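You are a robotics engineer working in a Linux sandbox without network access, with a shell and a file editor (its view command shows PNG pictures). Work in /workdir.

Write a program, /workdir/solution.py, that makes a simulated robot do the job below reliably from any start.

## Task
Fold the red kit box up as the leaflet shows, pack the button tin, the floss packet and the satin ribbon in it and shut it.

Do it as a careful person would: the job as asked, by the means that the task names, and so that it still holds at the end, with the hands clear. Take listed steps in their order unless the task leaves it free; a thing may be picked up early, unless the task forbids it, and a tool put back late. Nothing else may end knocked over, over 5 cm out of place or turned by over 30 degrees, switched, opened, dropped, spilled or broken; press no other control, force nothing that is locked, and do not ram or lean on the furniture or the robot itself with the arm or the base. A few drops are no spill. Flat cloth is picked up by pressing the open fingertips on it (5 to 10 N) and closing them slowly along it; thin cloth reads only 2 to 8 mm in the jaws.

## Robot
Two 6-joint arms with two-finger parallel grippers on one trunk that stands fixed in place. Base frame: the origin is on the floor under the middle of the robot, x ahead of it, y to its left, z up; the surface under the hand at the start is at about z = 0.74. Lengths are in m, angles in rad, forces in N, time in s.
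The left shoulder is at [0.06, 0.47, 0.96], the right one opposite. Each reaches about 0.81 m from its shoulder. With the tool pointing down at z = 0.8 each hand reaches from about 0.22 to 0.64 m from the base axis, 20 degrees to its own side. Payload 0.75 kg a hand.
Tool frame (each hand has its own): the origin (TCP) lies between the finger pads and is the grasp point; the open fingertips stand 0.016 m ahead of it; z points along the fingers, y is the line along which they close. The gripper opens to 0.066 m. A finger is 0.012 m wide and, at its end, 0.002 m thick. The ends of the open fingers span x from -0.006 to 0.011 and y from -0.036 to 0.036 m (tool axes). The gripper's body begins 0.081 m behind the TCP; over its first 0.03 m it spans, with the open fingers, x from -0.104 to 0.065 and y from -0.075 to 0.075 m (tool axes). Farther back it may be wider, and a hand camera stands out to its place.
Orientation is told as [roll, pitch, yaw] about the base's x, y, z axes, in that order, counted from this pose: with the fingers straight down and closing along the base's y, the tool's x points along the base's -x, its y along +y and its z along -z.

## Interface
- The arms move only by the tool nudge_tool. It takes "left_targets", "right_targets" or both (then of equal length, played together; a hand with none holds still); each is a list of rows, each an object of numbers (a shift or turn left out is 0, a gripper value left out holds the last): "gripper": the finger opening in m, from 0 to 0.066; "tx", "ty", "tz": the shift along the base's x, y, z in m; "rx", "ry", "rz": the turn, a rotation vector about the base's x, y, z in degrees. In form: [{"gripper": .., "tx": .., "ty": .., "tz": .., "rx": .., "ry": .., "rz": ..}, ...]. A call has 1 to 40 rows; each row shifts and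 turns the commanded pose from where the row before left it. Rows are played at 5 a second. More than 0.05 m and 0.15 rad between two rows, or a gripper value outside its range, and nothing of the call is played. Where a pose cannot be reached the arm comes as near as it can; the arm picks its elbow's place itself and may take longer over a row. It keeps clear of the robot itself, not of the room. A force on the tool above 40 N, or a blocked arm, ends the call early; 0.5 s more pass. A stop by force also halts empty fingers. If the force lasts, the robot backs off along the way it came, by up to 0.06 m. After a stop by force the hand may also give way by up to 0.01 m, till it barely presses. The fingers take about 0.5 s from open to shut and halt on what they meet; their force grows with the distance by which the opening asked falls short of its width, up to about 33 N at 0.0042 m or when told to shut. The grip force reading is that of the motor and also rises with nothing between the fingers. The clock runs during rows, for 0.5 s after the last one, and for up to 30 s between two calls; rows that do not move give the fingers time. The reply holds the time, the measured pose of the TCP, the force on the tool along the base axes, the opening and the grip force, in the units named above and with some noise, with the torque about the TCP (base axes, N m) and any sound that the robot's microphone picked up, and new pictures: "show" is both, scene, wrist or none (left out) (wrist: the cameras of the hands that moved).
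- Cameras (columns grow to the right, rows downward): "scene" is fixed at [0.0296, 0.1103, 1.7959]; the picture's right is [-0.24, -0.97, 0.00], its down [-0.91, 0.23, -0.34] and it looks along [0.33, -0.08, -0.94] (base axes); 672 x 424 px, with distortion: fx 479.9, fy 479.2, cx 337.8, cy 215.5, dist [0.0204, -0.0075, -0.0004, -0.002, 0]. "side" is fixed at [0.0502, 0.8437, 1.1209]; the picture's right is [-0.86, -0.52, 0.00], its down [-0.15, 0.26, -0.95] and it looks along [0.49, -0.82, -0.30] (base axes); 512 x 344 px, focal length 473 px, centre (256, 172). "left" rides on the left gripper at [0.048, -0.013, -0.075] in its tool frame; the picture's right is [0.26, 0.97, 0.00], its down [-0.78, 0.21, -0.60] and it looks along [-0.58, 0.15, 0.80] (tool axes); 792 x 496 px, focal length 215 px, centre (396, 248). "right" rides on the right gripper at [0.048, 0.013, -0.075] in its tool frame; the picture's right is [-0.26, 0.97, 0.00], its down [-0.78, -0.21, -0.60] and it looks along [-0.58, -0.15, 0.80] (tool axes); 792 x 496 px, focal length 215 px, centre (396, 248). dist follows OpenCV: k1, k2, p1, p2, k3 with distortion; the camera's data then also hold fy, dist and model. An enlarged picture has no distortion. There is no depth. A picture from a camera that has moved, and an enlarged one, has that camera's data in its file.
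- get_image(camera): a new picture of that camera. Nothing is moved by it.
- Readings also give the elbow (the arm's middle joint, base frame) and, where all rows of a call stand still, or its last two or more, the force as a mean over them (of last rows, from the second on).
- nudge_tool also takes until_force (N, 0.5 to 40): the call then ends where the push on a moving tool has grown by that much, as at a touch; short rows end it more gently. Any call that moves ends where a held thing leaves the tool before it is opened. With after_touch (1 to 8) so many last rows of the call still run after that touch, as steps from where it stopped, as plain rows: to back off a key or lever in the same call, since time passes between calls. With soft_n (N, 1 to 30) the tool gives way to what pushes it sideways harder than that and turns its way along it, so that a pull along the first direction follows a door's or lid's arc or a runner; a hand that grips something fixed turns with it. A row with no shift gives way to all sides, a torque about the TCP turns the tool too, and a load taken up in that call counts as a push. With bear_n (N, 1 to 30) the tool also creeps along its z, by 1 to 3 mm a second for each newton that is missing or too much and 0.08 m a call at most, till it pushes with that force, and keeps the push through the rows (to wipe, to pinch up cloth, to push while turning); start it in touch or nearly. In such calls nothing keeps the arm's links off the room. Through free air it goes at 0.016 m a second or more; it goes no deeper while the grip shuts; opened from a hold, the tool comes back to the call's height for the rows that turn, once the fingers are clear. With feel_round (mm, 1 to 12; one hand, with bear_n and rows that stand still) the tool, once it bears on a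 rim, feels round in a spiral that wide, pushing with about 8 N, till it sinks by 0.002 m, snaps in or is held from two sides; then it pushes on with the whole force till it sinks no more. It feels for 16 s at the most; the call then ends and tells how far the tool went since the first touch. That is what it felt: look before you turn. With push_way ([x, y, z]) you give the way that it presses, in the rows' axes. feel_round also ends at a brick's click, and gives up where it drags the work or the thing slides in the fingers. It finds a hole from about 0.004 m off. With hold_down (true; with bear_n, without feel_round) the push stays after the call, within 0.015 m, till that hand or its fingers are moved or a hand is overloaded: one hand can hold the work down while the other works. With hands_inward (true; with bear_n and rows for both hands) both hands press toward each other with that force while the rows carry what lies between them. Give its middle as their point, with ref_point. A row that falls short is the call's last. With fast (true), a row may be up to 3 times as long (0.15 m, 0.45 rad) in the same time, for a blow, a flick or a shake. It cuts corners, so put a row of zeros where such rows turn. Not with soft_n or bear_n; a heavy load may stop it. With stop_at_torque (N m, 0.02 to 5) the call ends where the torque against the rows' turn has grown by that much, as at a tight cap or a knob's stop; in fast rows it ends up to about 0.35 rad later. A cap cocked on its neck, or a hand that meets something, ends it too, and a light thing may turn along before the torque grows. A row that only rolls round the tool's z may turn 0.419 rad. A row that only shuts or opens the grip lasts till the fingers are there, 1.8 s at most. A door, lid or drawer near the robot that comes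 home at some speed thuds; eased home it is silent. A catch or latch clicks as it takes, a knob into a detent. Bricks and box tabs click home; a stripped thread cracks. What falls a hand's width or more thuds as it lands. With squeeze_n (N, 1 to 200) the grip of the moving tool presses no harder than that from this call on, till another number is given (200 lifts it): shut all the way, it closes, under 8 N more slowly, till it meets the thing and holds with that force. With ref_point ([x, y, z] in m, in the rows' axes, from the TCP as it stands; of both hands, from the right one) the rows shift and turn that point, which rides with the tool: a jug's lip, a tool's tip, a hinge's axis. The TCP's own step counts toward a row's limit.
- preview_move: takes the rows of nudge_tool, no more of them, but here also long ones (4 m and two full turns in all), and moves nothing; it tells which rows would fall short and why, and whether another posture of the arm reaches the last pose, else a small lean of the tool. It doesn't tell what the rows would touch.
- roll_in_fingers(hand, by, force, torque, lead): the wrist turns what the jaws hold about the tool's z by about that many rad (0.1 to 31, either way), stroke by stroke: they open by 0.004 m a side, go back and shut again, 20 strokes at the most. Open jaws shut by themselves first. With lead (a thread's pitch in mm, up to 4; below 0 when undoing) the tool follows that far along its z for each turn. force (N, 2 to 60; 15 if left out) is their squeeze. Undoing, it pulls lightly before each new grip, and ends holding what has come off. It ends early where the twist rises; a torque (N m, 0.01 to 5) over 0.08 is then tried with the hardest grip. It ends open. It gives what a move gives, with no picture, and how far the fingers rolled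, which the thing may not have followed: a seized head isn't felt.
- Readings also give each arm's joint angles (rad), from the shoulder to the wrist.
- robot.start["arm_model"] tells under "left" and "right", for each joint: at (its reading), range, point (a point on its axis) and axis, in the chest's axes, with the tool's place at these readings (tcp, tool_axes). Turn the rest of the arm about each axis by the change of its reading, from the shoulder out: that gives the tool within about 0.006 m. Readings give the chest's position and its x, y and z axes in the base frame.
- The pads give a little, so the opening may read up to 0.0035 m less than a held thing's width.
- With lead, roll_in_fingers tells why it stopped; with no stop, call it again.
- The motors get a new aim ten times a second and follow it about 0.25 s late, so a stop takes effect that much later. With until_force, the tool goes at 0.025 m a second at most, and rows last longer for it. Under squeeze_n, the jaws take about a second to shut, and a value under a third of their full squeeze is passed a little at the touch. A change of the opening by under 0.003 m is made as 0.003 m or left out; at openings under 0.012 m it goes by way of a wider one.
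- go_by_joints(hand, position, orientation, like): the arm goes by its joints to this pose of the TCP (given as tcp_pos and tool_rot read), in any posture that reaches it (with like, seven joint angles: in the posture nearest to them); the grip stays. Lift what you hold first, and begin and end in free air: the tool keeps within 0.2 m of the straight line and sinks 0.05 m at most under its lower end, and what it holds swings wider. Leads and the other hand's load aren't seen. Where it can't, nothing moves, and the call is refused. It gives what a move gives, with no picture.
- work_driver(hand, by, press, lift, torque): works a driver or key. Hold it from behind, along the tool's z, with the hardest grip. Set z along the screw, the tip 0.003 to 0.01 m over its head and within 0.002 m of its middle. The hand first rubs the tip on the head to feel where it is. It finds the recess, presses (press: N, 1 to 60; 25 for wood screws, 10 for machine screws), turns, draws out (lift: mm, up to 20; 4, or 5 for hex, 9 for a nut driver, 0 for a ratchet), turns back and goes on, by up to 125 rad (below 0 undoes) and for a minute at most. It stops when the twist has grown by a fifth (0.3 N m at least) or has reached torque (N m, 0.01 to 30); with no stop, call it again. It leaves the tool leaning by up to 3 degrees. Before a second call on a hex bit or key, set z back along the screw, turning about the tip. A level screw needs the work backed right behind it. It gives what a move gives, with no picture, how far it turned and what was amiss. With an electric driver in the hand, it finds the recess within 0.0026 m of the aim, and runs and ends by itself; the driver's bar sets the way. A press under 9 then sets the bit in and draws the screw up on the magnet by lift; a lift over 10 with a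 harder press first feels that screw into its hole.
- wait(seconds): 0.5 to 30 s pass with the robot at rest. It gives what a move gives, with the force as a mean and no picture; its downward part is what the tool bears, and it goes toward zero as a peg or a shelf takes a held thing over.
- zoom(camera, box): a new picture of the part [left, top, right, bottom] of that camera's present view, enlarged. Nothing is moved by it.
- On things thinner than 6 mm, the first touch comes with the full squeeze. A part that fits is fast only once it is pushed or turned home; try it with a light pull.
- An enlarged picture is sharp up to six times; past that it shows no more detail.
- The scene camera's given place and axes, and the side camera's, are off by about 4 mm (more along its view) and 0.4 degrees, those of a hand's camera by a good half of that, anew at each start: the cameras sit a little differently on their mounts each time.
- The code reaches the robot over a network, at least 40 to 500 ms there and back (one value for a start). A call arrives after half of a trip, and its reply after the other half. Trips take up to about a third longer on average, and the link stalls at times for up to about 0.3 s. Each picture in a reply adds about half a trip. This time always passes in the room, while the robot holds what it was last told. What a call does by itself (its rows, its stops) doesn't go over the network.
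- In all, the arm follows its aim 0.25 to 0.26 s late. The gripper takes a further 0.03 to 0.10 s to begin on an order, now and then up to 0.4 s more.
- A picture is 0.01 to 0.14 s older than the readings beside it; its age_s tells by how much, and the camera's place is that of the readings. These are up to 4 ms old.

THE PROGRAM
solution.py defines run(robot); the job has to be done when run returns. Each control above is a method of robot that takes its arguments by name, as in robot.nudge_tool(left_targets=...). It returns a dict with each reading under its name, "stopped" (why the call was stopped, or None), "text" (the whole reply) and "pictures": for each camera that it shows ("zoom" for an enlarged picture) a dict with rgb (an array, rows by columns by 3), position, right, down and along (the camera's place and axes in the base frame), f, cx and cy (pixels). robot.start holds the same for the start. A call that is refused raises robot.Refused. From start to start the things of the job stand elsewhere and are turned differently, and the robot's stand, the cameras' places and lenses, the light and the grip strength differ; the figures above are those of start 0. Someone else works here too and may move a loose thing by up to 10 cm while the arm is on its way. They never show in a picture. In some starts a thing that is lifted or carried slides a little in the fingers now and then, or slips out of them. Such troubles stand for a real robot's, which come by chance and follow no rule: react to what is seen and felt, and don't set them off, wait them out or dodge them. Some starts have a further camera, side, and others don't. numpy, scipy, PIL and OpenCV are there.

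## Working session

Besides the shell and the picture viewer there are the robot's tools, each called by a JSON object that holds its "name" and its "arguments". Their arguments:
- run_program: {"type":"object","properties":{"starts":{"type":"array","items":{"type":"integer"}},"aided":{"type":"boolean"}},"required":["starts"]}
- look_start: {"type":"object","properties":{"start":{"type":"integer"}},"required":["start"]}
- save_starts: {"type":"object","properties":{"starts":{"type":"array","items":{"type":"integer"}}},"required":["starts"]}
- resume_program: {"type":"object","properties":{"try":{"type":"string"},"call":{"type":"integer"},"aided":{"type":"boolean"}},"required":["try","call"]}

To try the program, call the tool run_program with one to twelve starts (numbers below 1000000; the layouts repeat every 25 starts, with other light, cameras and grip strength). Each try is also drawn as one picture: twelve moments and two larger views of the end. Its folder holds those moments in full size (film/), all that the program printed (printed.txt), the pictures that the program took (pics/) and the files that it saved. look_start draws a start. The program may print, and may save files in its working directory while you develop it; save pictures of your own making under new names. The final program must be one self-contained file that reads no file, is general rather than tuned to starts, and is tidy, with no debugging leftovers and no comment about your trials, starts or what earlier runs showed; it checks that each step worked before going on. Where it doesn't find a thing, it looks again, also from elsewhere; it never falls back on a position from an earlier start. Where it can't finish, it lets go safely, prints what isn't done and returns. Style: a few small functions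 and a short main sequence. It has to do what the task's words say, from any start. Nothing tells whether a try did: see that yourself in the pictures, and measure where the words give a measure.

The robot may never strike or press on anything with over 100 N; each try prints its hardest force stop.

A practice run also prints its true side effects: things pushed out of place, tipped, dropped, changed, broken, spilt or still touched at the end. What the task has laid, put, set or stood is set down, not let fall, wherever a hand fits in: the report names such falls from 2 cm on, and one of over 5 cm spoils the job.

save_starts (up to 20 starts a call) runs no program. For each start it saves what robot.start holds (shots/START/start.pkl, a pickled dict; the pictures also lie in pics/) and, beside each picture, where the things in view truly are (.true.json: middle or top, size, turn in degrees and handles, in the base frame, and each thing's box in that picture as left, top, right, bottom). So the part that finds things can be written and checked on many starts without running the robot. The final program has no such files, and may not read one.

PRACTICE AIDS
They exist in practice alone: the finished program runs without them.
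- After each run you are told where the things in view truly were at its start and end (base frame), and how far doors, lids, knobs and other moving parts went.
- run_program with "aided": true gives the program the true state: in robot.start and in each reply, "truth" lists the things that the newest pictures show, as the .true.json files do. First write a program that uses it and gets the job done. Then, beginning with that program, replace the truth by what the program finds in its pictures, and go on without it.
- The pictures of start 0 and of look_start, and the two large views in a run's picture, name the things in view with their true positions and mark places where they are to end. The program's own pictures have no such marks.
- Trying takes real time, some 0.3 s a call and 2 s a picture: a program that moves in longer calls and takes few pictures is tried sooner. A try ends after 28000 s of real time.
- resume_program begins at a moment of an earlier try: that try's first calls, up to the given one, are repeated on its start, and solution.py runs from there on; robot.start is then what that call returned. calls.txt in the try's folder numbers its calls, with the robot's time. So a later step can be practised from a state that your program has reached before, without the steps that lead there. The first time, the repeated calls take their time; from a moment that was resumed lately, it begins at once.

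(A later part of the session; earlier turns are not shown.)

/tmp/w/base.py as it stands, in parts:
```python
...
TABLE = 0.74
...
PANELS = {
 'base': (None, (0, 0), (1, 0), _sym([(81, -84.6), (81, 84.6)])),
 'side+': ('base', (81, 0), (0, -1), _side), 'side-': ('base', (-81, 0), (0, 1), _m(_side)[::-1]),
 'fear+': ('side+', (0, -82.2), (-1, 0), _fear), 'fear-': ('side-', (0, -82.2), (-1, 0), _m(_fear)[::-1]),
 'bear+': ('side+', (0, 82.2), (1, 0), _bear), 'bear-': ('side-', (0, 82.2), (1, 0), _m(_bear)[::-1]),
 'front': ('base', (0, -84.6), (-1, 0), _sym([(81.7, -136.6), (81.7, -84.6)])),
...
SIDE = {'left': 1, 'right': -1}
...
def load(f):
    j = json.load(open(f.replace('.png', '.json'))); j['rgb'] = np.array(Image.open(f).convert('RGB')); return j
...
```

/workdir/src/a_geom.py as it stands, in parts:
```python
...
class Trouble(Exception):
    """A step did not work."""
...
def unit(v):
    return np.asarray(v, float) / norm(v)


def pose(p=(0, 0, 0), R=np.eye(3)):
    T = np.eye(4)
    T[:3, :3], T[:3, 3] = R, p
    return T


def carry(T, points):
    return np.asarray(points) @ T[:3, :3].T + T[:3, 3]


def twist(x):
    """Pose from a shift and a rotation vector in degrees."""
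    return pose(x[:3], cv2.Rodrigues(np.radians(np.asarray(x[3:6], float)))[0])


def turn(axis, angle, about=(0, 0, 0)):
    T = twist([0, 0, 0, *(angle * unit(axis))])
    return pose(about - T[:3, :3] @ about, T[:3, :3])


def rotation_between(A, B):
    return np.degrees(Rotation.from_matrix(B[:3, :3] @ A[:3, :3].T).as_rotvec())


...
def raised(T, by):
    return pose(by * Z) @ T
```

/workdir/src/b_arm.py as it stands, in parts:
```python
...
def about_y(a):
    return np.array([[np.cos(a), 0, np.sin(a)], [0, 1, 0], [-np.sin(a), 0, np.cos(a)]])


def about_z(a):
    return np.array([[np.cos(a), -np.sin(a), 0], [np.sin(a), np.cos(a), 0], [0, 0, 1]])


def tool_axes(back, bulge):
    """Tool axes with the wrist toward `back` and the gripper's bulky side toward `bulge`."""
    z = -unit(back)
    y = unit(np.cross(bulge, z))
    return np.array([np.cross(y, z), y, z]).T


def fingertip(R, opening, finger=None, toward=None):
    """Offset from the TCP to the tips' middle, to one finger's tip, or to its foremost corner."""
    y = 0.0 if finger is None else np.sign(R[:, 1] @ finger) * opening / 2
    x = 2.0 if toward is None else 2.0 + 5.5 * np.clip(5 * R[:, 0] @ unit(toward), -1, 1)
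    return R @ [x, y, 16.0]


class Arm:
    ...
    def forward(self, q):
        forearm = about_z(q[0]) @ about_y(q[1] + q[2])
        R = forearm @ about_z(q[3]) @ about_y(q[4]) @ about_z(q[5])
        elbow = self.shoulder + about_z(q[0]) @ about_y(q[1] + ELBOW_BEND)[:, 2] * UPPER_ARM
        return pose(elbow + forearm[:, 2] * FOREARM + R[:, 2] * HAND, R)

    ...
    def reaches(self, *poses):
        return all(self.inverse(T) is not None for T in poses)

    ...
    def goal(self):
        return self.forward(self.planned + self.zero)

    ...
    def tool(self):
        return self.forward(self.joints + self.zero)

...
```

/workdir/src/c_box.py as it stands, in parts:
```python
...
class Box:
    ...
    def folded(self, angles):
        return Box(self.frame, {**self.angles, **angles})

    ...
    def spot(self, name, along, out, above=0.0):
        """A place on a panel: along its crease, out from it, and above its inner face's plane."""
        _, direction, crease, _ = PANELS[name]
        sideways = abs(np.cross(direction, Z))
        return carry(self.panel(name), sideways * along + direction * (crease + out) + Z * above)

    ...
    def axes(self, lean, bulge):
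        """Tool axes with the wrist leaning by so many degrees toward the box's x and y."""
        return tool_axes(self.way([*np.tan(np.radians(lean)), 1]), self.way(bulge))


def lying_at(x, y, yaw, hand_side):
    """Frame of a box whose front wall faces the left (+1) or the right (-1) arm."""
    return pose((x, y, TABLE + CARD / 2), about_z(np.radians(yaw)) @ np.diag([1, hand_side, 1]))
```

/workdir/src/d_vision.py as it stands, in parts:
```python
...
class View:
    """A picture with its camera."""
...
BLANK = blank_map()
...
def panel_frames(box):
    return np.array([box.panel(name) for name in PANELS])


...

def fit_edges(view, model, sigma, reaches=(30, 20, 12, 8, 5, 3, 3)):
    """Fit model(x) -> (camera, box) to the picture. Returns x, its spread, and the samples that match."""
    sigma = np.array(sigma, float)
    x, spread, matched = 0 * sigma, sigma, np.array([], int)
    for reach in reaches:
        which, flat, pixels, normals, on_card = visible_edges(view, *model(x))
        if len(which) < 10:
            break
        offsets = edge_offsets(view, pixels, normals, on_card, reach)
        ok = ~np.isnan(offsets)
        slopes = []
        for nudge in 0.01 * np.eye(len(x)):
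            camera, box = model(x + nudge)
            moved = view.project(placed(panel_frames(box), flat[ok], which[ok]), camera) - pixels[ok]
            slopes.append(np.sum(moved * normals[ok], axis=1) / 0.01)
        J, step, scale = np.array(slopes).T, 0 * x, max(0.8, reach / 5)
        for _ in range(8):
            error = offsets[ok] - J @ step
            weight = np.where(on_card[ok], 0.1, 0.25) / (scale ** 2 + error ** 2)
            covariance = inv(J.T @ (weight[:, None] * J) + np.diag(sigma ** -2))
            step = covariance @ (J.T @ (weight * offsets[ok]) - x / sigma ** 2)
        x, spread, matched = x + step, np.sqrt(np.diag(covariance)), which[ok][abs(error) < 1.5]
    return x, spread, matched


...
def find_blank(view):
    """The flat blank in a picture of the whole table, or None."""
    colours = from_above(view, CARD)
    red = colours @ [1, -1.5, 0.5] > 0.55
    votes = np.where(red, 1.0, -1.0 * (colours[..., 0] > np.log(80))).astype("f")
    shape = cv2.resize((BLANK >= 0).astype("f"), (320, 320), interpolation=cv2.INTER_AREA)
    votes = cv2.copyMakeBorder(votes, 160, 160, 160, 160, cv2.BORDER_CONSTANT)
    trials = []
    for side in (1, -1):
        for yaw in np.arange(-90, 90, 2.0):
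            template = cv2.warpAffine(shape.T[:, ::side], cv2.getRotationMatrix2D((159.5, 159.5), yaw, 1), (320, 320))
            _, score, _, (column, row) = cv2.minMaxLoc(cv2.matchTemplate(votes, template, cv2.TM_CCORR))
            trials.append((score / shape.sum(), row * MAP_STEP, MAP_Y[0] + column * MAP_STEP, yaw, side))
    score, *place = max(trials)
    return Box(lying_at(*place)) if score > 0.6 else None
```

```bash
cd /workdir/src; sed -i 's/if score > 0.6 else/if score > 0.4 else/; s/reaches=(30, 20, 12, 8, 5, 3, 3)/reaches=(40, 28, 18, 12, 8, 5, 3, 3)/' d_vision.py; cat > e_job.py <<'E'

# ------------------------------------------------- looking and calibrating

class Job:
    """The robot's two arms and what is known of the box."""

    def __init__(self, robot):
        self.robot = robot
        self.arms = [Arm(robot, "left"), Arm(robot, "right")]
        self.box = None
        self.spring = 22.0

    @property
    def side(self):
        """+1 if the box's front wall faces the left arm, -1 if it faces the right one."""
        return round(np.linalg.det(self.box.frame))

    @property
    def front(self):
        return self.arms[self.side < 0]

    @property
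    def rear(self):
        return self.arms[self.side > 0]

    def picture(self, camera):
        return View(self.robot.get_image(camera=camera)["pictures"][camera])

    def view(self, arm):
        view = self.picture(arm.name)
        view.camera = true_camera(arm, arm.joints, view.camera, arm.zero, arm.mount)
        return view


def true_camera(arm, joints, told, zero, mount):
    return arm.forward(joints + zero) @ mount @ inv(arm.forward(joints)) @ told


def shifted(box, x):
    """The box moved on the table by x, y and a turn."""
    return Box(pose([x[0], x[1], 0]) @ turn(Z, x[2], box.frame[:3, 3]) @ box.frame, box.angles)


def park(arm):
    arm.fly(pose((270, 470 * arm.side, TABLE + 240), tool_axes(Z - 0.2 * X, X)), OPEN, height=200)


def adjust(job, shots):
    """Find the joints' zeros, the cameras' mounts and the blank's place that explain all shots."""
    box, arm_sigma = job.box, [0.01, 0.006, 0.006, 0.035, 0.035, 0.035, 2.5, 2.5, 2.5, 0.3, 0.3, 0.3]
    sigma, probe = np.r_[arm_sigma, arm_sigma, 30, 30, 5], [0, 0, 130]

    def misfit(x):
        errors = []
        for arm, joints, told, from_box in shots:
            own = x[:12] if arm.side > 0 else x[12:24]
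            held = true_camera(arm, joints, told, own[:6], twist(own[6:]))
            seen = shifted(box, x[24:]).frame @ from_box
            errors += [*(carry(held, probe) - carry(seen, probe)) / 0.4, *rotation_between(seen, held) / 0.12]
        return np.r_[errors, x / sigma]

    fit = least_squares(misfit, 0 * sigma, x_scale=sigma)
    for arm, own in zip(job.arms, fit.x[:24].reshape(2, 12)):
        arm.zero, arm.mount = own[:6], twist(own[6:])
    job.box = shifted(box, fit.x[24:])
    return abs(fit.fun[:-len(sigma)]).max()


def calibrate(job):
    """Look at the flat blank from several sides, to learn where the hands truly are."""
    shots = []
    for arm in job.arms:
        flip = np.array([1, arm.side, 1])
        for place, back, bulge in [((410, 150), (-0.2, 0.1, 1), X), ((400, 80), (-0.45, 0.3, 1), -Y),
                                   ((400, 140), (0.2, -0.1, 1), -X - Y), ((420, 110), (-0.3, -0.25, 1), X - Y),
                                   ((420, 70), (0.1, 0.5, 1), X + Y)]:
            R = tool_axes(back * flip, bulge * flip)
            arm.fly(pose((*place, TABLE + 120) * flip, R), OPEN)
            view = job.picture(arm.name)
            told = view.camera
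            view.camera = true_camera(arm, arm.joints, told, arm.zero, arm.mount)
            camera = camera_from_blank(view, job.box)
            if camera is not None:
                shots.append((arm, arm.joints, told, inv(job.box.frame) @ camera))
                worst = adjust(job, shots)
                print('cal', arm.name, len(shots), round(worst, 1))
        park(arm)


def look(job, arm, *creases):
    pass

E
cat > f_fold.py <<'E'

# ----------------------------------------------------------------- folding

def pressing(arm, spot):
    """The pose in which both open fingertips touch a level spot."""
    R = tool_axes(Z + 0.45 * unit((arm.shoulder - spot) * [1, 1, 0]), Z)
    return pose(spot - fingertip(R, OPEN, toward=-Z), R)


def survey(job, arm, *creases, lean=(-15, 15), at=(-20, 70)):
    """Look at the box from above, from this arm's end of it."""
    end = np.array([1, 1 if arm is job.front else -1, 1])
    R = job.box.axes(lean * end[:2], X + 0.3 * Y * end)
    arm.fly(pose(carry(job.box.frame, (*at, 130) * end), R))
    look(job, arm, *creases)


def slide_and_hold(job, x, y):
    """Slide the blank to a place with the rear hand, which then stays to hold it down."""
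    arm, target = job.rear, lying_at(x, y * job.side, 0, job.side)
    for _ in range(4):
        shift = target @ inv(job.box.frame)
        holds = [pressing(arm, carry(job.box.frame, (0, -back, CARD / 2))) for back in (45, 120, 200)]
        hold = next((T for T in holds if arm.reaches(raised(T, 90), shift @ T)), holds[-1])
        arm.fly(raised(hold, 15), OPEN)
        arm.go(raised(hold, -7), shift @ raised(hold, -7), shift @ raised(hold, -14))
        job.box.frame = target
        survey(job, job.front)
        off = job.box.frame @ inv(target)
        if hold is holds[0] and norm(carry(off, target[:3, 3]) - target[:3, 3]) < 10 and abs(off[0, 1]) < 0.06:
            return
    raise Trouble("the blank doesn't slide")


def touching(box, name, along, out, R, opening, finger=None):
    """The pose in which a fingertip touches a panel's outer face."""
    return pose(box.spot(name, along, out, -CARD / 2) - fingertip(R, opening, finger, box.way(Z, name)), R)


def sweep(box, name, along, out, R, opening, angles, finger=None):
    """Fingertip poses that push a panel from one angle to another."""
    steps = np.linspace(*angles, 2 + int(abs(angles[1] - angles[0]) / 12))
    return [touching(box.folded({name: a}), name, along, out, R, opening, finger) for a in steps]


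def scoop(arm, box, name, along, length, R):
    """Push one finger against a flat panel's edge and lift, so that the edge rides up on it."""
    outward = box.way(PANELS[name][1])

    def at(out, height):
        return pose(box.spot(name, along, out, height - CARD / 2) - fingertip(R, OPEN, outward, -Z), R)

    arm.fly(at(length + 7, 15), OPEN)
    arm.go(at(length + 7, -5), at(length - 10, -5), at(length - 13, 9), speed=25)


def fold_side(job, end, lean):
    arm, name = job.front, end + " side"
    R, outward = job.box.axes(lean, Y), job.box.way(PANELS[name][1])
    scoop(arm, job.box, name, 45, 52, R)
    angle = 90 + job.spring
    arm.go(*sweep(job.box, name, 45, 38, R, OPEN, (20, angle), outward),
           *sweep(job.box, name, 45, 38, R, OPEN, (angle, 65), outward))
    job.box.angles[name] = 90
    survey(job, arm, name)


def fold_ear(job, arm, name, lean, bulge):
    R, start = job.box.axes(lean, bulge), job.box.angles[name] - 30
    angle = 86 + job.spring
    path = sweep(job.box, name, 115, 42, R, SHUT, (start, angle))
    arm.fly(path[0], SHUT)
    arm.go(*path, *sweep(job.box, name, 115, 42, R, SHUT, (angle, 60)))
    job.box.angles[name] = 86

E
sed -i 's/path = sweep(job.box, name, 115, 42/along = 112 if name.startswith("far") else -112\n    path = sweep(job.box, name, along, 42/; s/\*sweep(job.box, name, 115, 42/*sweep(job.box, name, along, 42/' f_fold.py
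cat > /workdir/dev/check.py <<'E'
"""offline kinematic + clearance check: python3 check.py side script"""
import sys,glob,pickle,inspect
from scipy.spatial import cKDTree
for f in sorted(glob.glob('/workdir/src/[a-y]_*.py')): exec(compile(open(f).read(),f,'exec'))
np.set_printoptions(precision=2, suppress=True, linewidth=200)
def boxpts(x,y,z,st=7):
    g=[np.linspace(a,b,2+int(abs(b-a)/st)) for a,b in (x,y,z)]; P=np.stack(np.meshgrid(*g),-1).reshape(-1,3)
    m=np.zeros(len(P),bool)
    for k,(a,b) in enumerate((x,y,z)): m|=(P[:,k]==a)|(P[:,k]==b)
    return P[m]
def finger(w,s):
    P=[]
    for d in np.r_[0:30:3,30:92:6]:
        k=min(d,65); P.append(boxpts((-3.5-.404*k,7.5+.25*k),(w/2-.35+.105*min(d,50),w/2+1.15+.445*min(d,58)),(16-d,16-d),5)*[1,s,1])
    return np.concatenate(P)
def body(side): return np.concatenate([boxpts((-18,18),(-75,75),(-100,-75)),boxpts((36,62),(-13*side-12,-13*side+12),(-88,-62)),boxpts((-115,-60),(-25,25),(-140,-85)),boxpts((-60,-18),(-20,20),(-110,-90)),boxpts((-25,25),(-40,40),(-225,-100),10)])
BODY={s:body(s) for s in (1,-1)}; FING={}
def cloud(arm,q,w):
    T=arm.forward(q); w=round(w)
    if w not in FING: FING[w]=np.r_[finger(w,1),finger(w,-1)]
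    wr=T[:3,3]-T[:3,2]*200; F=about_z(q[0])@about_y(q[1]+q[2])
    fore=boxpts((-25,25),(-35,35),(-300,0),14)@F.T+wr
    return carry(T,FING[w]),np.r_[carry(T,BODY[arm.side]),fore]
def panelpts(box):
    r,c=np.nonzero(BLANK[::8,::8]>=0); n=BLANK[::8,::8][r,c]; P=np.c_[c*4-400,r*4-400,0*r]; F=panel_frames(box)[n]
    return np.einsum('nij,nj->ni',F[:,:3,:3],P)+F[:,:3,3],n
NAMES=list(PANELS); CLOCK=[0]
_rows=Arm.rows
def rows(self,path,speeds):
    self.log=getattr(self,'log',[])+list(path[::3])+[path[-1]]; return _rows(self,path,speeds)
def send(self,rows,**o):
    CLOCK[0]+=len(rows)*.2+.9; self.joints=self.planned
    w0=self.opening
    for r in rows:
        if 'gripper' in r: self.opening=max(1000*r['gripper'],HELD[0] if len(rows)==2 else 0)
    log=getattr(self,'log',[]); self.log=[]
    if not log or QUIET[0]: return
    other=[a for a in JOB.arms if a is not self][0]; tree=cKDTree(np.concatenate(cloud(other,other.planned,other.opening)))
    bp,bn=panelpts(JOB.box); up=bp[:,2]>TABLE+5; bp,bn=np.r_[bp[up],[[0,0,0]]],np.r_[bn[up],0]; bt=cKDTree(bp)
    m=dict(table=999,hand=999,leaf=999,slab=999); hitb=(999,''); hitf=(999,'')
    for k,q in enumerate(log):
        f,b=cloud(self,q,self.opening if k>len(log)/4 else w0); a=np.r_[f,b]
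        m['table']=min(m['table'],b[:,2].min()-TABLE); m['hand']=min(m['hand'],tree.query(a[::2],distance_upper_bound=120)[0].min())
        l=a[(a[:,2]<TABLE+270)&(a[:,1]>-200)&(a[:,1]<450)]
        if len(l): m['leaf']=min(m['leaf'],(605+0.36*(l[:,2]-TABLE)-l[:,0]).min())
        m['slab']=min(m['slab'],np.hypot(np.maximum(a[:,0]-175,0),np.maximum(a[:,2]-835,0)).min())
        d,i=bt.query(b,distance_upper_bound=60); j=d.argmin()
        if d[j]<hitb[0]: hitb=(d[j],NAMES[bn[i[j]]])
        d,i=bt.query(f,distance_upper_bound=60); j=d.argmin()
        if d[j]<hitf[0]: hitf=(d[j],NAMES[bn[i[j]]])
    Q=np.array(log); st=[s.function for s in inspect.stack()[1:5] if s.function not in ('<module>','main')]
    print(f"{'<'.join(st)[:38]:38s} {'F' if self is JOB.front else 'L'} n{len(rows):2d} q2<{Q[:,1].max():.2f} q4 {abs(Q[:,3]).max():.1f} q5 {Q[:,4].min():.2f}..{Q[:,4].max():.2f} q6 {abs(Q[:,5]).max():.1f} |",' '.join(f'{k} {v:.0f}' for k,v in m.items() if v<60),'|',*(f'{t} {h[1]} {h[0]:.0f}' for t,h in (('body',hitb),('fing',hitf)) if h[0]<25))
Arm.rows=rows; Arm.send=send; QUIET=[False]; HELD=[1.0]
class R: start=pickle.load(open('/workdir/shots/0/start.pkl','rb'))
JOB=job=Job(R); SIDE=int(sys.argv[1]); job.box=Box(lying_at(440,40*SIDE,0,SIDE))
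def look(*a,**k): pass
exec(open(sys.argv[2]).read()); print('clock',round(CLOCK[0]))
E
cat > /tmp/w/s1.py <<'E'
for a in job.arms: park(a)
Job.picture=lambda s,c:View(R.start['pictures']['left'])
camera_from_blank=lambda v,b:None
calibrate(job)
slide_and_hold(job,380,40)
fold_side(job,'far',(12,20))
slide_and_hold(job,450,0)
fold_side(job,'near',(-15,15))
fold_ear(job,job.front,'far front ear',(-10,28),Y)
fold_ear(job,job.front,'near front ear',(0,28),Y)
E
python3 /workdir/dev/check.py 1 /tmp/w/s1.py
```

```text
fly<park                               F n10 q2<0.33 q4 0.0 q5 1.16..1.41 q6 0.4 |  |
fly<park                               L n13 q2<0.35 q4 0.0 q5 1.16..1.62 q6 0.9 |  |
fly<calibrate                          F n12 q2<0.41 q4 0.1 q5 0.82..1.16 q6 0.8 |  |
fly<calibrate                          F n18 q2<0.43 q4 0.3 q5 0.51..0.82 q6 0.8 |  |
fly<calibrate                          F n13 q2<0.67 q4 0.3 q5 0.51..1.43 q6 1.6 |  |
fly<calibrate                          F n19 q2<0.67 q4 0.4 q5 1.23..1.43 q6 1.6 |  |
fly<calibrate                          F n19 q2<0.66 q4 0.5 q5 0.94..1.23 q6 1.1 |  |
fly<park<calibrate                     F n18 q2<0.60 q4 0.5 q5 0.95..1.17 q6 1.3 |  |
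fly<calibrate                          L n12 q2<0.41 q4 0.1 q5 0.82..1.16 q6 0.8 |  |
fly<calibrate                          L n18 q2<0.43 q4 0.3 q5 0.51..0.82 q6 0.8 |  |
fly<calibrate                          L n13 q2<0.67 q4 0.3 q5 0.51..1.43 q6 1.6 |  |
fly<calibrate                          L n19 q2<0.67 q4 0.4 q5 1.23..1.43 q6 1.6 |  |
fly<calibrate                          L n19 q2<0.66 q4 0.5 q5 0.94..1.23 q6 1.1 |  |
fly<park<calibrate                     L n18 q2<0.60 q4 0.5 q5 0.95..1.17 q6 1.3 |  |
fly<slide_and_hold                     L n20 q2<0.84 q4 0.0 q5 0.59..1.16 q6 0.0 |  |
go<slide_and_hold                      L n11 q2<0.89 q4 0.1 q5 0.43..0.58 q6 0.2 | table 36 |
fly<survey<slide_and_hold              F n13 q2<0.32 q4 0.1 q5 0.61..1.16 q6 1.3 | hand 24 |
fly<scoop<fold_side                    F n19 q2<1.01 q4 0.4 q5 0.61..1.33 q6 2.1 | hand 1 leaf 58 |
go<scoop<fold_side                     F n13 q2<1.05 q4 0.4 q5 1.12..1.21 q6 2.0 | table 53 hand 34 leaf 51 |
go<fold_side                           F n13 q2<0.93 q4 0.5 q5 1.03..1.12 q6 2.0 | hand 12 |
fly<survey<fold_side                   F n18 q2<0.82 q4 0.4 q5 0.61..1.17 q6 2.1 | hand 5 | fing far side 16
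fly<slide_and_hold                     L n11 q2<0.79 q4 0.1 q5 0.44..0.65 q6 0.2 | table 42 hand 14 |
go<slide_and_hold                      L n13 q2<0.84 q4 0.1 q5 0.44..0.48 q6 0.3 | table 36 hand 17 | fing far back ear 1
fly<survey<slide_and_hold              F n 5 q2<0.53 q4 0.1 q5 0.61..0.76 q6 1.3 | hand 20 |
fly<scoop<fold_side                    F n17 q2<0.61 q4 0.2 q5 0.47..0.76 q6 2.7 | hand 20 |
go<scoop<fold_side                     F n13 q2<0.67 q4 0.2 q5 0.42..0.48 q6 2.7 | hand 27 |
go<fold_side                           F n13 q2<0.67 q4 0.1 q5 0.47..0.60 q6 2.6 | hand 18 |
fly<survey<fold_side                   F n16 q2<0.60 q4 0.1 q5 0.56..0.76 q6 2.6 | hand 20 | fing near side 16
fly<fold_ear                           F n17 q2<0.85 q4 0.5 q5 0.73..0.83 q6 1.8 | hand 14 leaf 34 | fing far front ear 7
go<fold_ear                            F n16 q2<0.85 q4 0.6 q5 0.56..0.73 q6 1.8 | table 60 hand 33 leaf 34 | fing far front ear 1
fly<fold_ear                           F n11 q2<0.72 q4 0.8 q5 0.49..0.69 q6 1.8 |  | fing near front ear 11
go<fold_ear                            F n16 q2<0.66 q4 0.8 q5 0.49..0.62 q6 1.8 | hand 47 | fing near front ear 1
clock 124
```

```bash
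cd /workdir/src; python3 - <<'E'
s=open('f_fold.py').read()
a=s.index('def pressing'); b=s.index('def touching')
s=s[:a]+'''def survey(job, arm, *creases, lean=(-5, 28), at=(0, 120, 110)):
    """Look at the box from above, from this arm's end of it."""
    end = np.array([1, 1 if arm is job.front else -1, 1])
    R = job.box.axes(lean * end[:2], Y * end)
    arm.fly(pose(carry(job.box.frame, at * end), R))
    look(job, arm, *creases)


def pressing(box, x, y, yaw=0):
    """The rear hand's pose with both open fingertips on the blank."""
    R = about_z(np.radians(yaw)) @ box.axes((0, -24), -Y)
    return pose(carry(box.frame, (x, y, CARD / 2)) - fingertip(R, OPEN, toward=-Z), R)


def slide_and_hold(job, x, y, aside=0):
    """Slide the blank to a place with the rear hand, which then stays to hold it down."""
    arm, target = job.rear, lying_at(x, y * job.side, 0, job.side)
    for _ in range(4):
        shift = target @ inv(job.box.frame)
        yaw = np.degrees(np.arctan2(shift[1, 0], shift[0, 0]))
        holds = [pressing(job.box, aside, -back, share * yaw) for back in (45, 120, 200) for share in (0, 0.5, 1)]
        hold = next((T for T in holds if arm.reaches(raised(T, 90), shift @ T)), holds[-1])
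        arm.fly(raised(hold, 15), OPEN)
        arm.go(raised(hold, -7), shift @ raised(hold, -7), shift @ raised(hold, -14))
        job.box.frame = target
        survey(job, job.front)
        off = job.box.frame @ inv(target)
        if hold is holds[0] and norm(carry(off, target[:3, 3]) - target[:3, 3]) < 10 and abs(off[0, 1]) < 0.06:
            return
    raise Trouble("the blank doesn't slide")


'''+s[b:]
open('f_fold.py','w').write(s)
E
cat > /tmp/w/s1.py <<'E'
QUIET[0]=1
for a in job.arms: park(a)
QUIET[0]=0
slide_and_hold(job,380,40,-15)
fold_side(job,'far',(12,20))
slide_and_hold(job,450,0,10)
fold_side(job,'near',(-15,15))
fold_ear(job,job.front,'far front ear',(-10,28),Y)
fold_ear(job,job.front,'near front ear',(0,28),Y)
E
python3 /workdir/dev/check.py -1 /tmp/w/s1.py
```

```text
fly<slide_and_hold                     L n22 q2<0.87 q4 0.4 q5 0.77..1.16 q6 2.2 |  |
go<slide_and_hold                      L n11 q2<0.92 q4 0.5 q5 0.58..0.76 q6 2.1 | table 35 |
fly<survey<slide_and_hold              F n19 q2<0.31 q4 0.7 q5 0.58..1.16 q6 1.7 |  |
fly<scoop<fold_side                    F n13 q2<1.01 q4 0.7 q5 0.58..1.33 q6 2.1 | leaf 58 |
go<scoop<fold_side                     F n13 q2<1.05 q4 0.4 q5 1.12..1.21 q6 2.0 | table 53 leaf 51 |
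go<fold_side                           F n13 q2<0.93 q4 0.5 q5 1.03..1.12 q6 2.0 | hand 55 |
fly<survey<fold_side                   F n10 q2<0.82 q4 0.7 q5 0.58..1.17 q6 2.1 |  | fing far side 16
fly<slide_and_hold                     L n10 q2<0.80 q4 0.5 q5 0.59..0.83 q6 2.2 | table 40 | fing far side 15
go<slide_and_hold                      L n13 q2<0.92 q4 0.5 q5 0.65..0.76 q6 2.1 | table 35 | body far back ear 20 fing far side 0
fly<survey<slide_and_hold              F n 5 q2<0.52 q4 0.7 q5 0.58..0.72 q6 1.8 |  |
fly<scoop<fold_side                    F n12 q2<0.61 q4 0.5 q5 0.47..0.72 q6 2.7 |  |
go<scoop<fold_side                     F n13 q2<0.67 q4 0.2 q5 0.42..0.48 q6 2.7 |  |
go<fold_side                           F n13 q2<0.67 q4 0.1 q5 0.47..0.60 q6 2.6 | hand 54 |
fly<survey<fold_side                   F n10 q2<0.60 q4 0.5 q5 0.56..0.72 q6 2.6 |  | fing near side 16
fly<fold_ear                           F n 8 q2<0.85 q4 0.5 q5 0.72..0.83 q6 1.8 | leaf 34 | fing far front ear 7
go<fold_ear                            F n16 q2<0.85 q4 0.6 q5 0.56..0.73 q6 1.8 | table 60 leaf 34 | fing far front ear 1
fly<fold_ear                           F n11 q2<0.72 q4 0.8 q5 0.49..0.69 q6 1.8 |  | fing near front ear 11
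go<fold_ear                            F n16 q2<0.66 q4 0.8 q5 0.49..0.62 q6 1.8 |  | fing near front ear 1
clock 68
```

```bash
cd /workdir; cat > dev/harness.py <<'E'

# ======================= DEV HARNESS =======================
import pickle, traceback, base64, inspect
np.set_printoptions(precision=1, suppress=True, linewidth=220)
def short_name(n, side):
    n = n[12:]; r, l = ('near', 'far') if side > 0 else ('far', 'near')
    n = n.replace('right', r).replace('left', l).replace('lid wing', 'wing')
    return {'front wall': 'front', 'wall top': 'rim', 'inner wall': 'inner', 'back wall': 'back', 'lid flap': 'flap'}.get(n, n)
class Proxy:
    def __init__(s, robot): s.r = robot; s.start = robot.start; s.Refused = robot.Refused; s.n = 0; s.truth = robot.start.get('truth'); s.last = robot.start; s.snaps = {}; s.looks = []; s.calls = []
    def __getattr__(s, name):
        def f(**kw):
            r = getattr(s.r, name)(**kw); s.n += 1
            if r.get('pictures'): s.truth = r.get('truth')
            if 'clock' in r: s.last = r
            s.calls.append((s.n, name, kw, {k: v for k, v in r.items() if k != 'pictures'}))
            t = r['text']; k = t.lower().find('sound')
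            if k >= 0 or r['stopped']: print(f'  #{s.n} !!', r['stopped'], t[k:k+100].split('\n')[0] if k >= 0 else '')
            return r
        return f
def true_box(job):
    side = job.side; T = job.robot.truth or []; ang = dict(job.box.angles); piv = {}; c = None
    for t in T:
        if t['name'] == 'red kit box': c = t
        elif 'now' in t and t['name'].startswith('red kit box'):
            n = short_name(t['name'], side)
            if n in PANELS: ang[n] = t['now']; piv[n] = 1000 * np.array(t['pivot'])
            else: print('   other', t)
    b0 = Box(job.box.frame, ang)
    def f(x):
        b = shifted(b0, x); e = [x * 1e-3]
        if c: e.append(b.frame[:2, 3] - 1000 * np.array(c['centre'][:2]))
        for n, p in piv.items():
            e.append(np.cross(p - b.spot(n, 0, 0), b.way(np.cross(PANELS[n][1], Z), n)) * (1 if PANELS[n][0] == 'base' or abs(ang[PANELS[n][0]]) < 2 else 0.3))
        return np.concatenate(e)
    return shifted(b0, least_squares(f, np.zeros(3)).x), c, set(piv)
def brief(b): return f"({b.frame[0,3]:.1f},{b.frame[1,3]:.1f},{np.degrees(np.arctan2(b.frame[1,0],b.frame[0,0])):.1f}) " + ' '.join(f"{''.join(w[0] for w in n.split()) if ' ' in n else n}={a:.0f}" for n, a in b.angles.items() if abs(a) > 0.5)
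def tell(job, camera='scene'):
    job.picture(camera); b, c, _ = true_box(job); print(f'  #{job.robot.n} TRUE', brief(b), c and c['tilt'] or ''); return b
def truth_look(job, arm, *creases):
    v = job.view(arm); b, c, seen = true_box(job)
    job.robot.looks.append(dict(n=job.robot.n, arm=arm.name, camera=v.camera, creases=creases, belief=(job.box.frame, dict(job.box.angles)), true=(b.frame, b.angles), seen=seen))
    print(f'  #{job.robot.n} TRUE', brief(b), c and c['tilt'] or ''); job.box = b
_send = Arm.send; VERB = [1]
def send(self, rows, **o):
    try: _send(self, rows, **o)
    finally:
        r = self.robot.last; e = self.tool[:3, 3] - self.goal[:3, 3]
        st = [s.function for s in inspect.stack(0)[1:4]]
        if VERB[0]: print(f"#{self.robot.n} t={r['clock']:.0f} {self.name[0]} {st[0]}<{st[1]} err{e} rot{rotation_between(self.goal, self.tool)} F{np.array(r[self.name+'_wrist_force'])} w={self.opening:.1f}")
Arm.send = send
def snap(job, name):
    st = {k: v for k, v in job.__dict__.items() if k not in ('robot', 'arms', 'box')}
    job.robot.snaps[name] = (job.robot.n, pickle.dumps((st, [{k: v for k, v in a.__dict__.items() if k != 'robot'} for a in job.arms], job.box.frame, job.box.angles)))
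    print(f'== snap {name} at call {job.robot.n}')
def restore(job, n, blob):
    st, arms, frame, angles = pickle.loads(base64.b64decode(blob)); job.__dict__.update(st); job.box = Box(frame, angles); job.robot.n = n
    for a, d in zip(job.arms, arms): a.__dict__.update(d)
def run(robot):
    robot = Proxy(robot); job = Job(robot)
    try:
        if RESUME: restore(job, *RESUME)
        script(job)
    except Exception: print(traceback.format_exc())
    pickle.dump((robot.snaps, robot.looks, robot.calls), open('dev.pkl', 'wb'))
    print('\n' * 1500)
E
cat > dev/mk.py <<'E'
"""mk.py script.py [try snapname]: build solution.py for a dev run"""
import sys,glob,pickle,base64
s=''.join(open(f).read() for f in sorted(glob.glob('/workdir/src/[a-y]_*.py')))+open('/workdir/dev/harness.py').read()
res=None
if len(sys.argv)>2:
    d=glob.glob(f'/workdir/runs/{sys.argv[2]}*')[0]; n,blob=pickle.load(open(d+'/dev.pkl','rb'))[0][sys.argv[3]]; res=(n,base64.b64encode(blob).decode()); print('resume',d.split('/')[-1],'call',n)
s+=f'RESUME = {res!r}\n'+open(sys.argv[1]).read()
compile(s,'solution.py','exec'); open('/workdir/solution.py','w').write(s)
E
cat > dev/s1.py <<'E'
look = truth_look
def begin(job):
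    for a in job.arms: park(a)
    job.box = find_blank(job.picture('scene')); print(brief(job.box))
    for a in job.arms: job.picture(a.name)
    calibrate(job); print('cal', brief(job.box)); b = tell(job)
    for a in job.arms: print(a.zero*1000, a.mount[:3,3])
    # put the calibrated frame on the true one (dev only)
    snap(job, 'cal')
def script(job):
    begin(job)
    slide_and_hold(job,380,40,-15); snap(job,'held')
    fold_side(job,'far',(12,20)); snap(job,'far')
    slide_and_hold(job,450,0,10)
    fold_side(job,'near',(-15,15)); snap(job,'near')
    fold_ear(job,job.front,'far front ear',(-10,28),Y); survey(job,job.front)
    fold_ear(job,job.front,'near front ear',(0,28),Y); survey(job,job.front); snap(job,'ears')
E
python3 dev/mk.py dev/s1.py
```

```text
(no output)
```

{"name": "run_program", "arguments": {"starts": [0,6], "aided": true}}

```text
start 0: the program ran to its end; ended at 91 s after 44 calls; force stops 0; side effects: kit box is still touched; picture: runs/012_start0/film.png
truly, at the start (base frame, m): red kit box middle [0.405, 0.036, 0.741], turned 175.0 degrees; button tin middle [0.358, 0.318, 0.749], turned 24.0 degrees; red kit box inside top [0.405, 0.035, 0.742], turned 175.0 degrees; floss packet middle [0.544, 0.387, 0.749], turned -134.0 degrees; satin ribbon middle [0.414, -0.467, 0.749], turned -1.0 degrees; red kit box inner wall middle [0.42, 0.202, 0.741], turned to -0.0 degrees (shut 90.0, open 0.0); red kit box wall top middle [0.417, 0.174, 0.741], turned to -0.0 degrees (shut 90.0, open 0.0); red kit box front wall middle [0.415, 0.146, 0.741], turned to -0.0 degrees (shut 90.0, open 0.0); red kit box left front ear middle [0.521, 0.138, 0.741], turned to -0.0 degrees (shut 90.0, open 0.0); red kit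 box right back ear middle [0.289, -0.064, 0.741], turned to 0.0 degrees (shut 90.0, open 0.0); red kit box back wall middle [0.396, -0.074, 0.741], turned to -0.0 degrees (shut 90.0, open 0.0); red kit box right lid wing middle [0.288, -0.176, 0.741], turned to 0.0 degrees (shut 90.0, open 0.0); red kit box lid middle [0.386, -0.181, 0.741], turned to 0.0 degrees (shut 90.0, open 0.0); red kit box right front ear middle [0.309, 0.156, 0.741], turned to -0.0 degrees (shut 90.0, open 0.0); red kit box right side middle [0.299, 0.045, 0.741], turned to -0.0 degrees (shut 90.0, open 0.0); red kit box left lid wing middle [0.484, -0.193, 0.741], turned to 0.0 degrees (shut 90.0, open 0.0)
truly, at the end (base frame, m): red kit box middle [0.387, 0.043, 0.741], turned 176.0 degrees; button tin middle [0.358, 0.318, 0.749], turned 24.0 degrees; red kit box inside top [0.387, 0.042, 0.742], turned 176.0 degrees; floss packet middle [0.544, 0.387, 0.749], turned -134.0 degrees; satin ribbon middle [0.414, -0.467, 0.749], turned -1.0 degrees; red kit box back wall middle [0.381, -0.068, 0.741], turned to 0.0 degrees (shut 90.0, open 0.0); red kit box right side middle [0.281, 0.05, 0.741], turned to 0.0 degrees (shut 90.0, open 0.0); red kit box front wall middle [0.394, 0.153, 0.741], turned to -0.0 degrees (shut 90.0, open 0.0); red kit box right back ear middle [0.274, -0.06, 0.741], turned to 0.0 degrees (shut 90.0, open 0.0); red kit box wall top middle [0.396, 0.182, 0.741], turned to 0.0 degrees (shut 90.0, open 0.0); red kit box inner wall middle [0.398, 0.21, 0.741], turned to 0.0 degrees (shut 90.0, open 0.0); red kit box left side middle [0.494, 0.036, 0.741], turned to 0.0 degrees (shut 90.0, open 0.0); red kit box left back ear middle [0.487, -0.073, 0.741], turned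 to 0.0 degrees (shut 90.0, open 0.0); red kit box right front ear middle [0.288, 0.161, 0.741], turned to 0.0 degrees (shut 90.0, open 0.0); red kit box left front ear middle [0.501, 0.148, 0.741], turned to 0.0 degrees (shut 90.0, open 0.0); red kit box lid middle [0.374, -0.174, 0.741], turned to -0.0 degrees (shut 90.0, open 0.0)
truly, parts that move: red kit box inner wall turns from 90 (shut) to 0 (open) degrees: -0 at the start, -0 to -0 on the way, 0 at the end; red kit box wall top turns from 90 (shut) to 0 (open) degrees: -0 at the start, -0 to -0 on the way, 0 at the end; red kit box front wall turns from 90 (shut) to 0 (open) degrees: -0 at the start, -0 to -0 on the way, -0 at the end; red kit box left front ear turns from 90 (shut) to 0 (open) degrees: -0 at the start, -0 to -0 on the way, 0 at the end; red kit box right back ear turns from 90 (shut) to 0 (open) degrees: 0 at the start, 0 to 0 on the way, 0 at the end; red kit box back wall turns from 90 (shut) to 0 (open) degrees: -0 at the start, -0 to -0 on the way, 0 at the end; red kit box right lid wing turns from 90 (shut) to 0 (open) degrees: 0 at the start, 0 to 0 on the way, 0 at the end; red kit box lid turns from 90 (shut) to 0 (open) degrees: 0 at the start, 0 to 0 on the way, -0 at the end
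 (391.4,40.3,-4.1)  
#37 t=82 r fly<slide_and_hold err[0.1 1.4 1. ] rot[ 0.1 -0.2 -0.2] F[1.7 1.9 3.7] w=66.0
#38 t=84 r go<slide_and_hold err[ 5.1  4.9 13.1] rot[ 1.2 -0.6 -0.2] F[-5.9 -9.9 16.1] w=65.8
#39 t=85 l fly<survey err[ 0.3 -2.2  1.2] rot[-0.3 -0.2 -0.2] F[-3.3  2.5  0.8] w=66.0
  #40 TRUE (388.3,42.8,-3.7)  
#41 t=88 r fly<slide_and_hold err[0.9 1.8 0. ] rot[ 0.2 -0.  -0. ] F[1.1 1.  2.4] w=66.0
#42 t=90 r go<slide_and_hold err[ 4.9  5.8 12.7] rot[ 1.6 -0.6 -0.1] F[ 0.  -2.7 14.9] w=66.0
#43 t=91 l fly<survey err[ 0.3 -2.2  1.2] rot[-0.3 -0.2 -0.2] F[-2.7  1.5  1.5] w=66.0
  #44 TRUE (387.3,42.9,-3.7)  
Traceback (most recent call last):
  File "solution.py", line 712, in run
    script(job)
    ~~~~~~^^^^^
  File "solution.py", line 728, in script
    slide_and_hold(job,380,40,-15); snap(job,'held')
    ~~~~~~~~~~~~~~^^^^^^^^^^^^^^^^
  File "solution.py", line 605, in slide_and_hold
    raise Trouble("the blank doesn't slide")
<run_path>.Trouble: the blank doesn't slide

start 6: the program ran to its end; ended at 137 s after 63 calls; force stops 1, the hardest at 51 N; side effects: kit box is still touched; kit box left front ear is still touched; picture: runs/012_start6/film.png
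truly, at the start (base frame, m): red kit box middle [0.443, -0.066, 0.741], turned 5.0 degrees; button tin middle [0.654, 0.322, 0.749], turned 73.0 degrees; red kit box inside top [0.443, -0.065, 0.742], turned 5.0 degrees; floss packet middle [0.349, 0.343, 0.749], turned 29.0 degrees; satin ribbon middle [0.47, -0.402, 0.749], turned 156.0 degrees; red kit box lid middle [0.424, 0.151, 0.741], turned to 0.0 degrees (shut 90.0, open 0.0); red kit box left front ear middle [0.346, -0.186, 0.741], turned to -0.0 degrees (shut 90.0, open 0.0); red kit box left lid wing middle [0.326, 0.146, 0.741], turned to 0.0 degrees (shut 90.0, open 0.0); red kit box front wall middle [0.452, -0.177, 0.741], turned to -0.0 degrees (shut 90.0, open 0.0); red kit box lid flap middle [0.415, 0.253, 0.741], turned to 0.0 degrees (shut 90.0, open 0.0); red kit box wall top middle [0.454, -0.205, 0.741], turned to -0.0 degrees (shut 90.0, open 0.0); red kit box inner wall middle [0.457, -0.233, 0.741], turned to -0.0 degrees (shut 90.0, open 0.0); red kit box left side middle [0.336, -0.075, 0.741], turned to -0.0 degrees (shut 90.0, open 0.0); red kit box back wall middle [0.433, 0.044, 0.741], turned to -0.0 degrees (shut 90.0, open 0.0); red kit box right lid wing middle [0.522, 0.163, 0.741], turned to 0.0 degrees (shut 90.0, open 0.0); red kit box left back ear middle [0.327, 0.034, 0.741], turned to 0.0 degrees (shut 90.0, open 0.0)
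truly, at the end (base frame, m): red kit box middle [0.459, -0.002, 0.741], turned 1.0 degrees; button tin middle [0.654, 0.322, 0.749], turned 73.0 degrees; red kit box inside top [0.459, 0.0, 0.742], turned 1.0 degrees; floss packet middle [0.349, 0.343, 0.749], turned 29.0 degrees; satin ribbon middle [0.47, -0.402, 0.749], turned 156.0 degrees; red kit box left front ear middle [0.354, -0.114, 0.741], turned to -0.0 degrees (shut 90.0, open 0.0); red kit box back wall middle [0.458, 0.109, 0.741], turned to 0.0 degrees (shut 90.0, open 0.0); red kit box right side middle [0.567, -0.001, 0.741], turned to 0.1 degrees (shut 90.0, open 0.0); red kit box right back ear middle [0.565, 0.109, 0.741], turned to 0.1 degrees (shut 90.0, open 0.0); red kit box wall top middle [0.461, -0.141, 0.741], turned to -0.0 degrees (shut 90.0, open 0.0); red kit box front wall middle [0.461, -0.112, 0.741], turned to 0.1 degrees (shut 90.0, open 0.0); red kit box left side middle [0.352, -0.003, 0.741], turned to -0.0 degrees (shut 90.0, open 0.0); red kit box inner wall middle [0.461, -0.169, 0.741], turned to -0.0 degrees (shut 90.0, open 0.0); red kit box left back ear middle [0.352, 0.107, 0.741], turned to 0.1 degrees (shut 90.0, open 0.0); red kit box lid middle [0.457, 0.216, 0.741], turned to -0.0 degrees (shut 90.0, open 0.0); red kit box right front ear middle [0.567, -0.112, 0.741], turned to 0.2 degrees (shut 90.0, open 0.0)
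truly, parts that move: red kit box lid turns from 90 (shut) to 0 (open) degrees: 0 at the start, 0 to 0 on the way, -0 at the end; red kit box left front ear turns from 90 (shut) to 0 (open) degrees: -0 at the start, -0 to -0 on the way, -0 at the end; red kit box left lid wing turns from 90 (shut) to 0 (open) degrees: 0 at the start, 0 to 0 on the way, 0 at the end; red kit box front wall turns from 90 (shut) to 0 (open) degrees: -0 at the start, -0 to 0.1 on the way, 0.1 at the end; red kit box lid flap turns from 90 (shut) to 0 (open) degrees: 0 at the start, 0 to 0 on the way, 0 at the end; red kit box wall top turns from 90 (shut) to 0 (open) degrees: -0 at the start, -0 to -0 on the way, -0 at the end; red kit box inner wall turns from 90 (shut) to 0 (open) degrees: -0 at the start, -0 to -0 on the way, -0 at the end; red kit box left side turns from 90 (shut) to 0 (open) degrees: -0 at the start, -0 to -0 on the way, -0 at the end
w the measured one 
#63 t=137 r fly<fold_ear err[0. 0. 0.] rot[0. 0. 0.] F[ 3.9  4.4 -1.4] w=0.3
Traceback (most recent call last):
  File "solution.py", line 712, in run
    script(job)
    ~~~~~~^^^^^
  File "solution.py", line 733, in script
    fold_ear(job,job.front,'near front ear',(0,28),Y); survey(job,job.front); snap(job,'ears')
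    ~~~~~~~~^^^^^^^^^^^^^^^^^^^^^^^^^^^^^^^^^^^^^^^^^
  File "solution.py", line 646, in fold_ear
    arm.fly(path[0], SHUT)
    ~~~~~~~^^^^^^^^^^^^^^^
  File "solution.py", line 207, in fly
    self.send(rows)
    ~~~~~~~~~^^^^^^
  File "solution.py", line 695, in send
    try: _send(self, rows, **o)
         ~~~~~^^^^^^^^^^^^^^^^^
  File "solution.py", line 189, in send
    raise Trouble(f"the {self.name} arm was stopped: {reply['stopped']}")
<run_path>.Trouble: the right arm was stopped: stopped in row 10 (right hand): the force on the tool passed its limit at 51 N (the readings are from after the stop); the commanded pose is now the measured one
```

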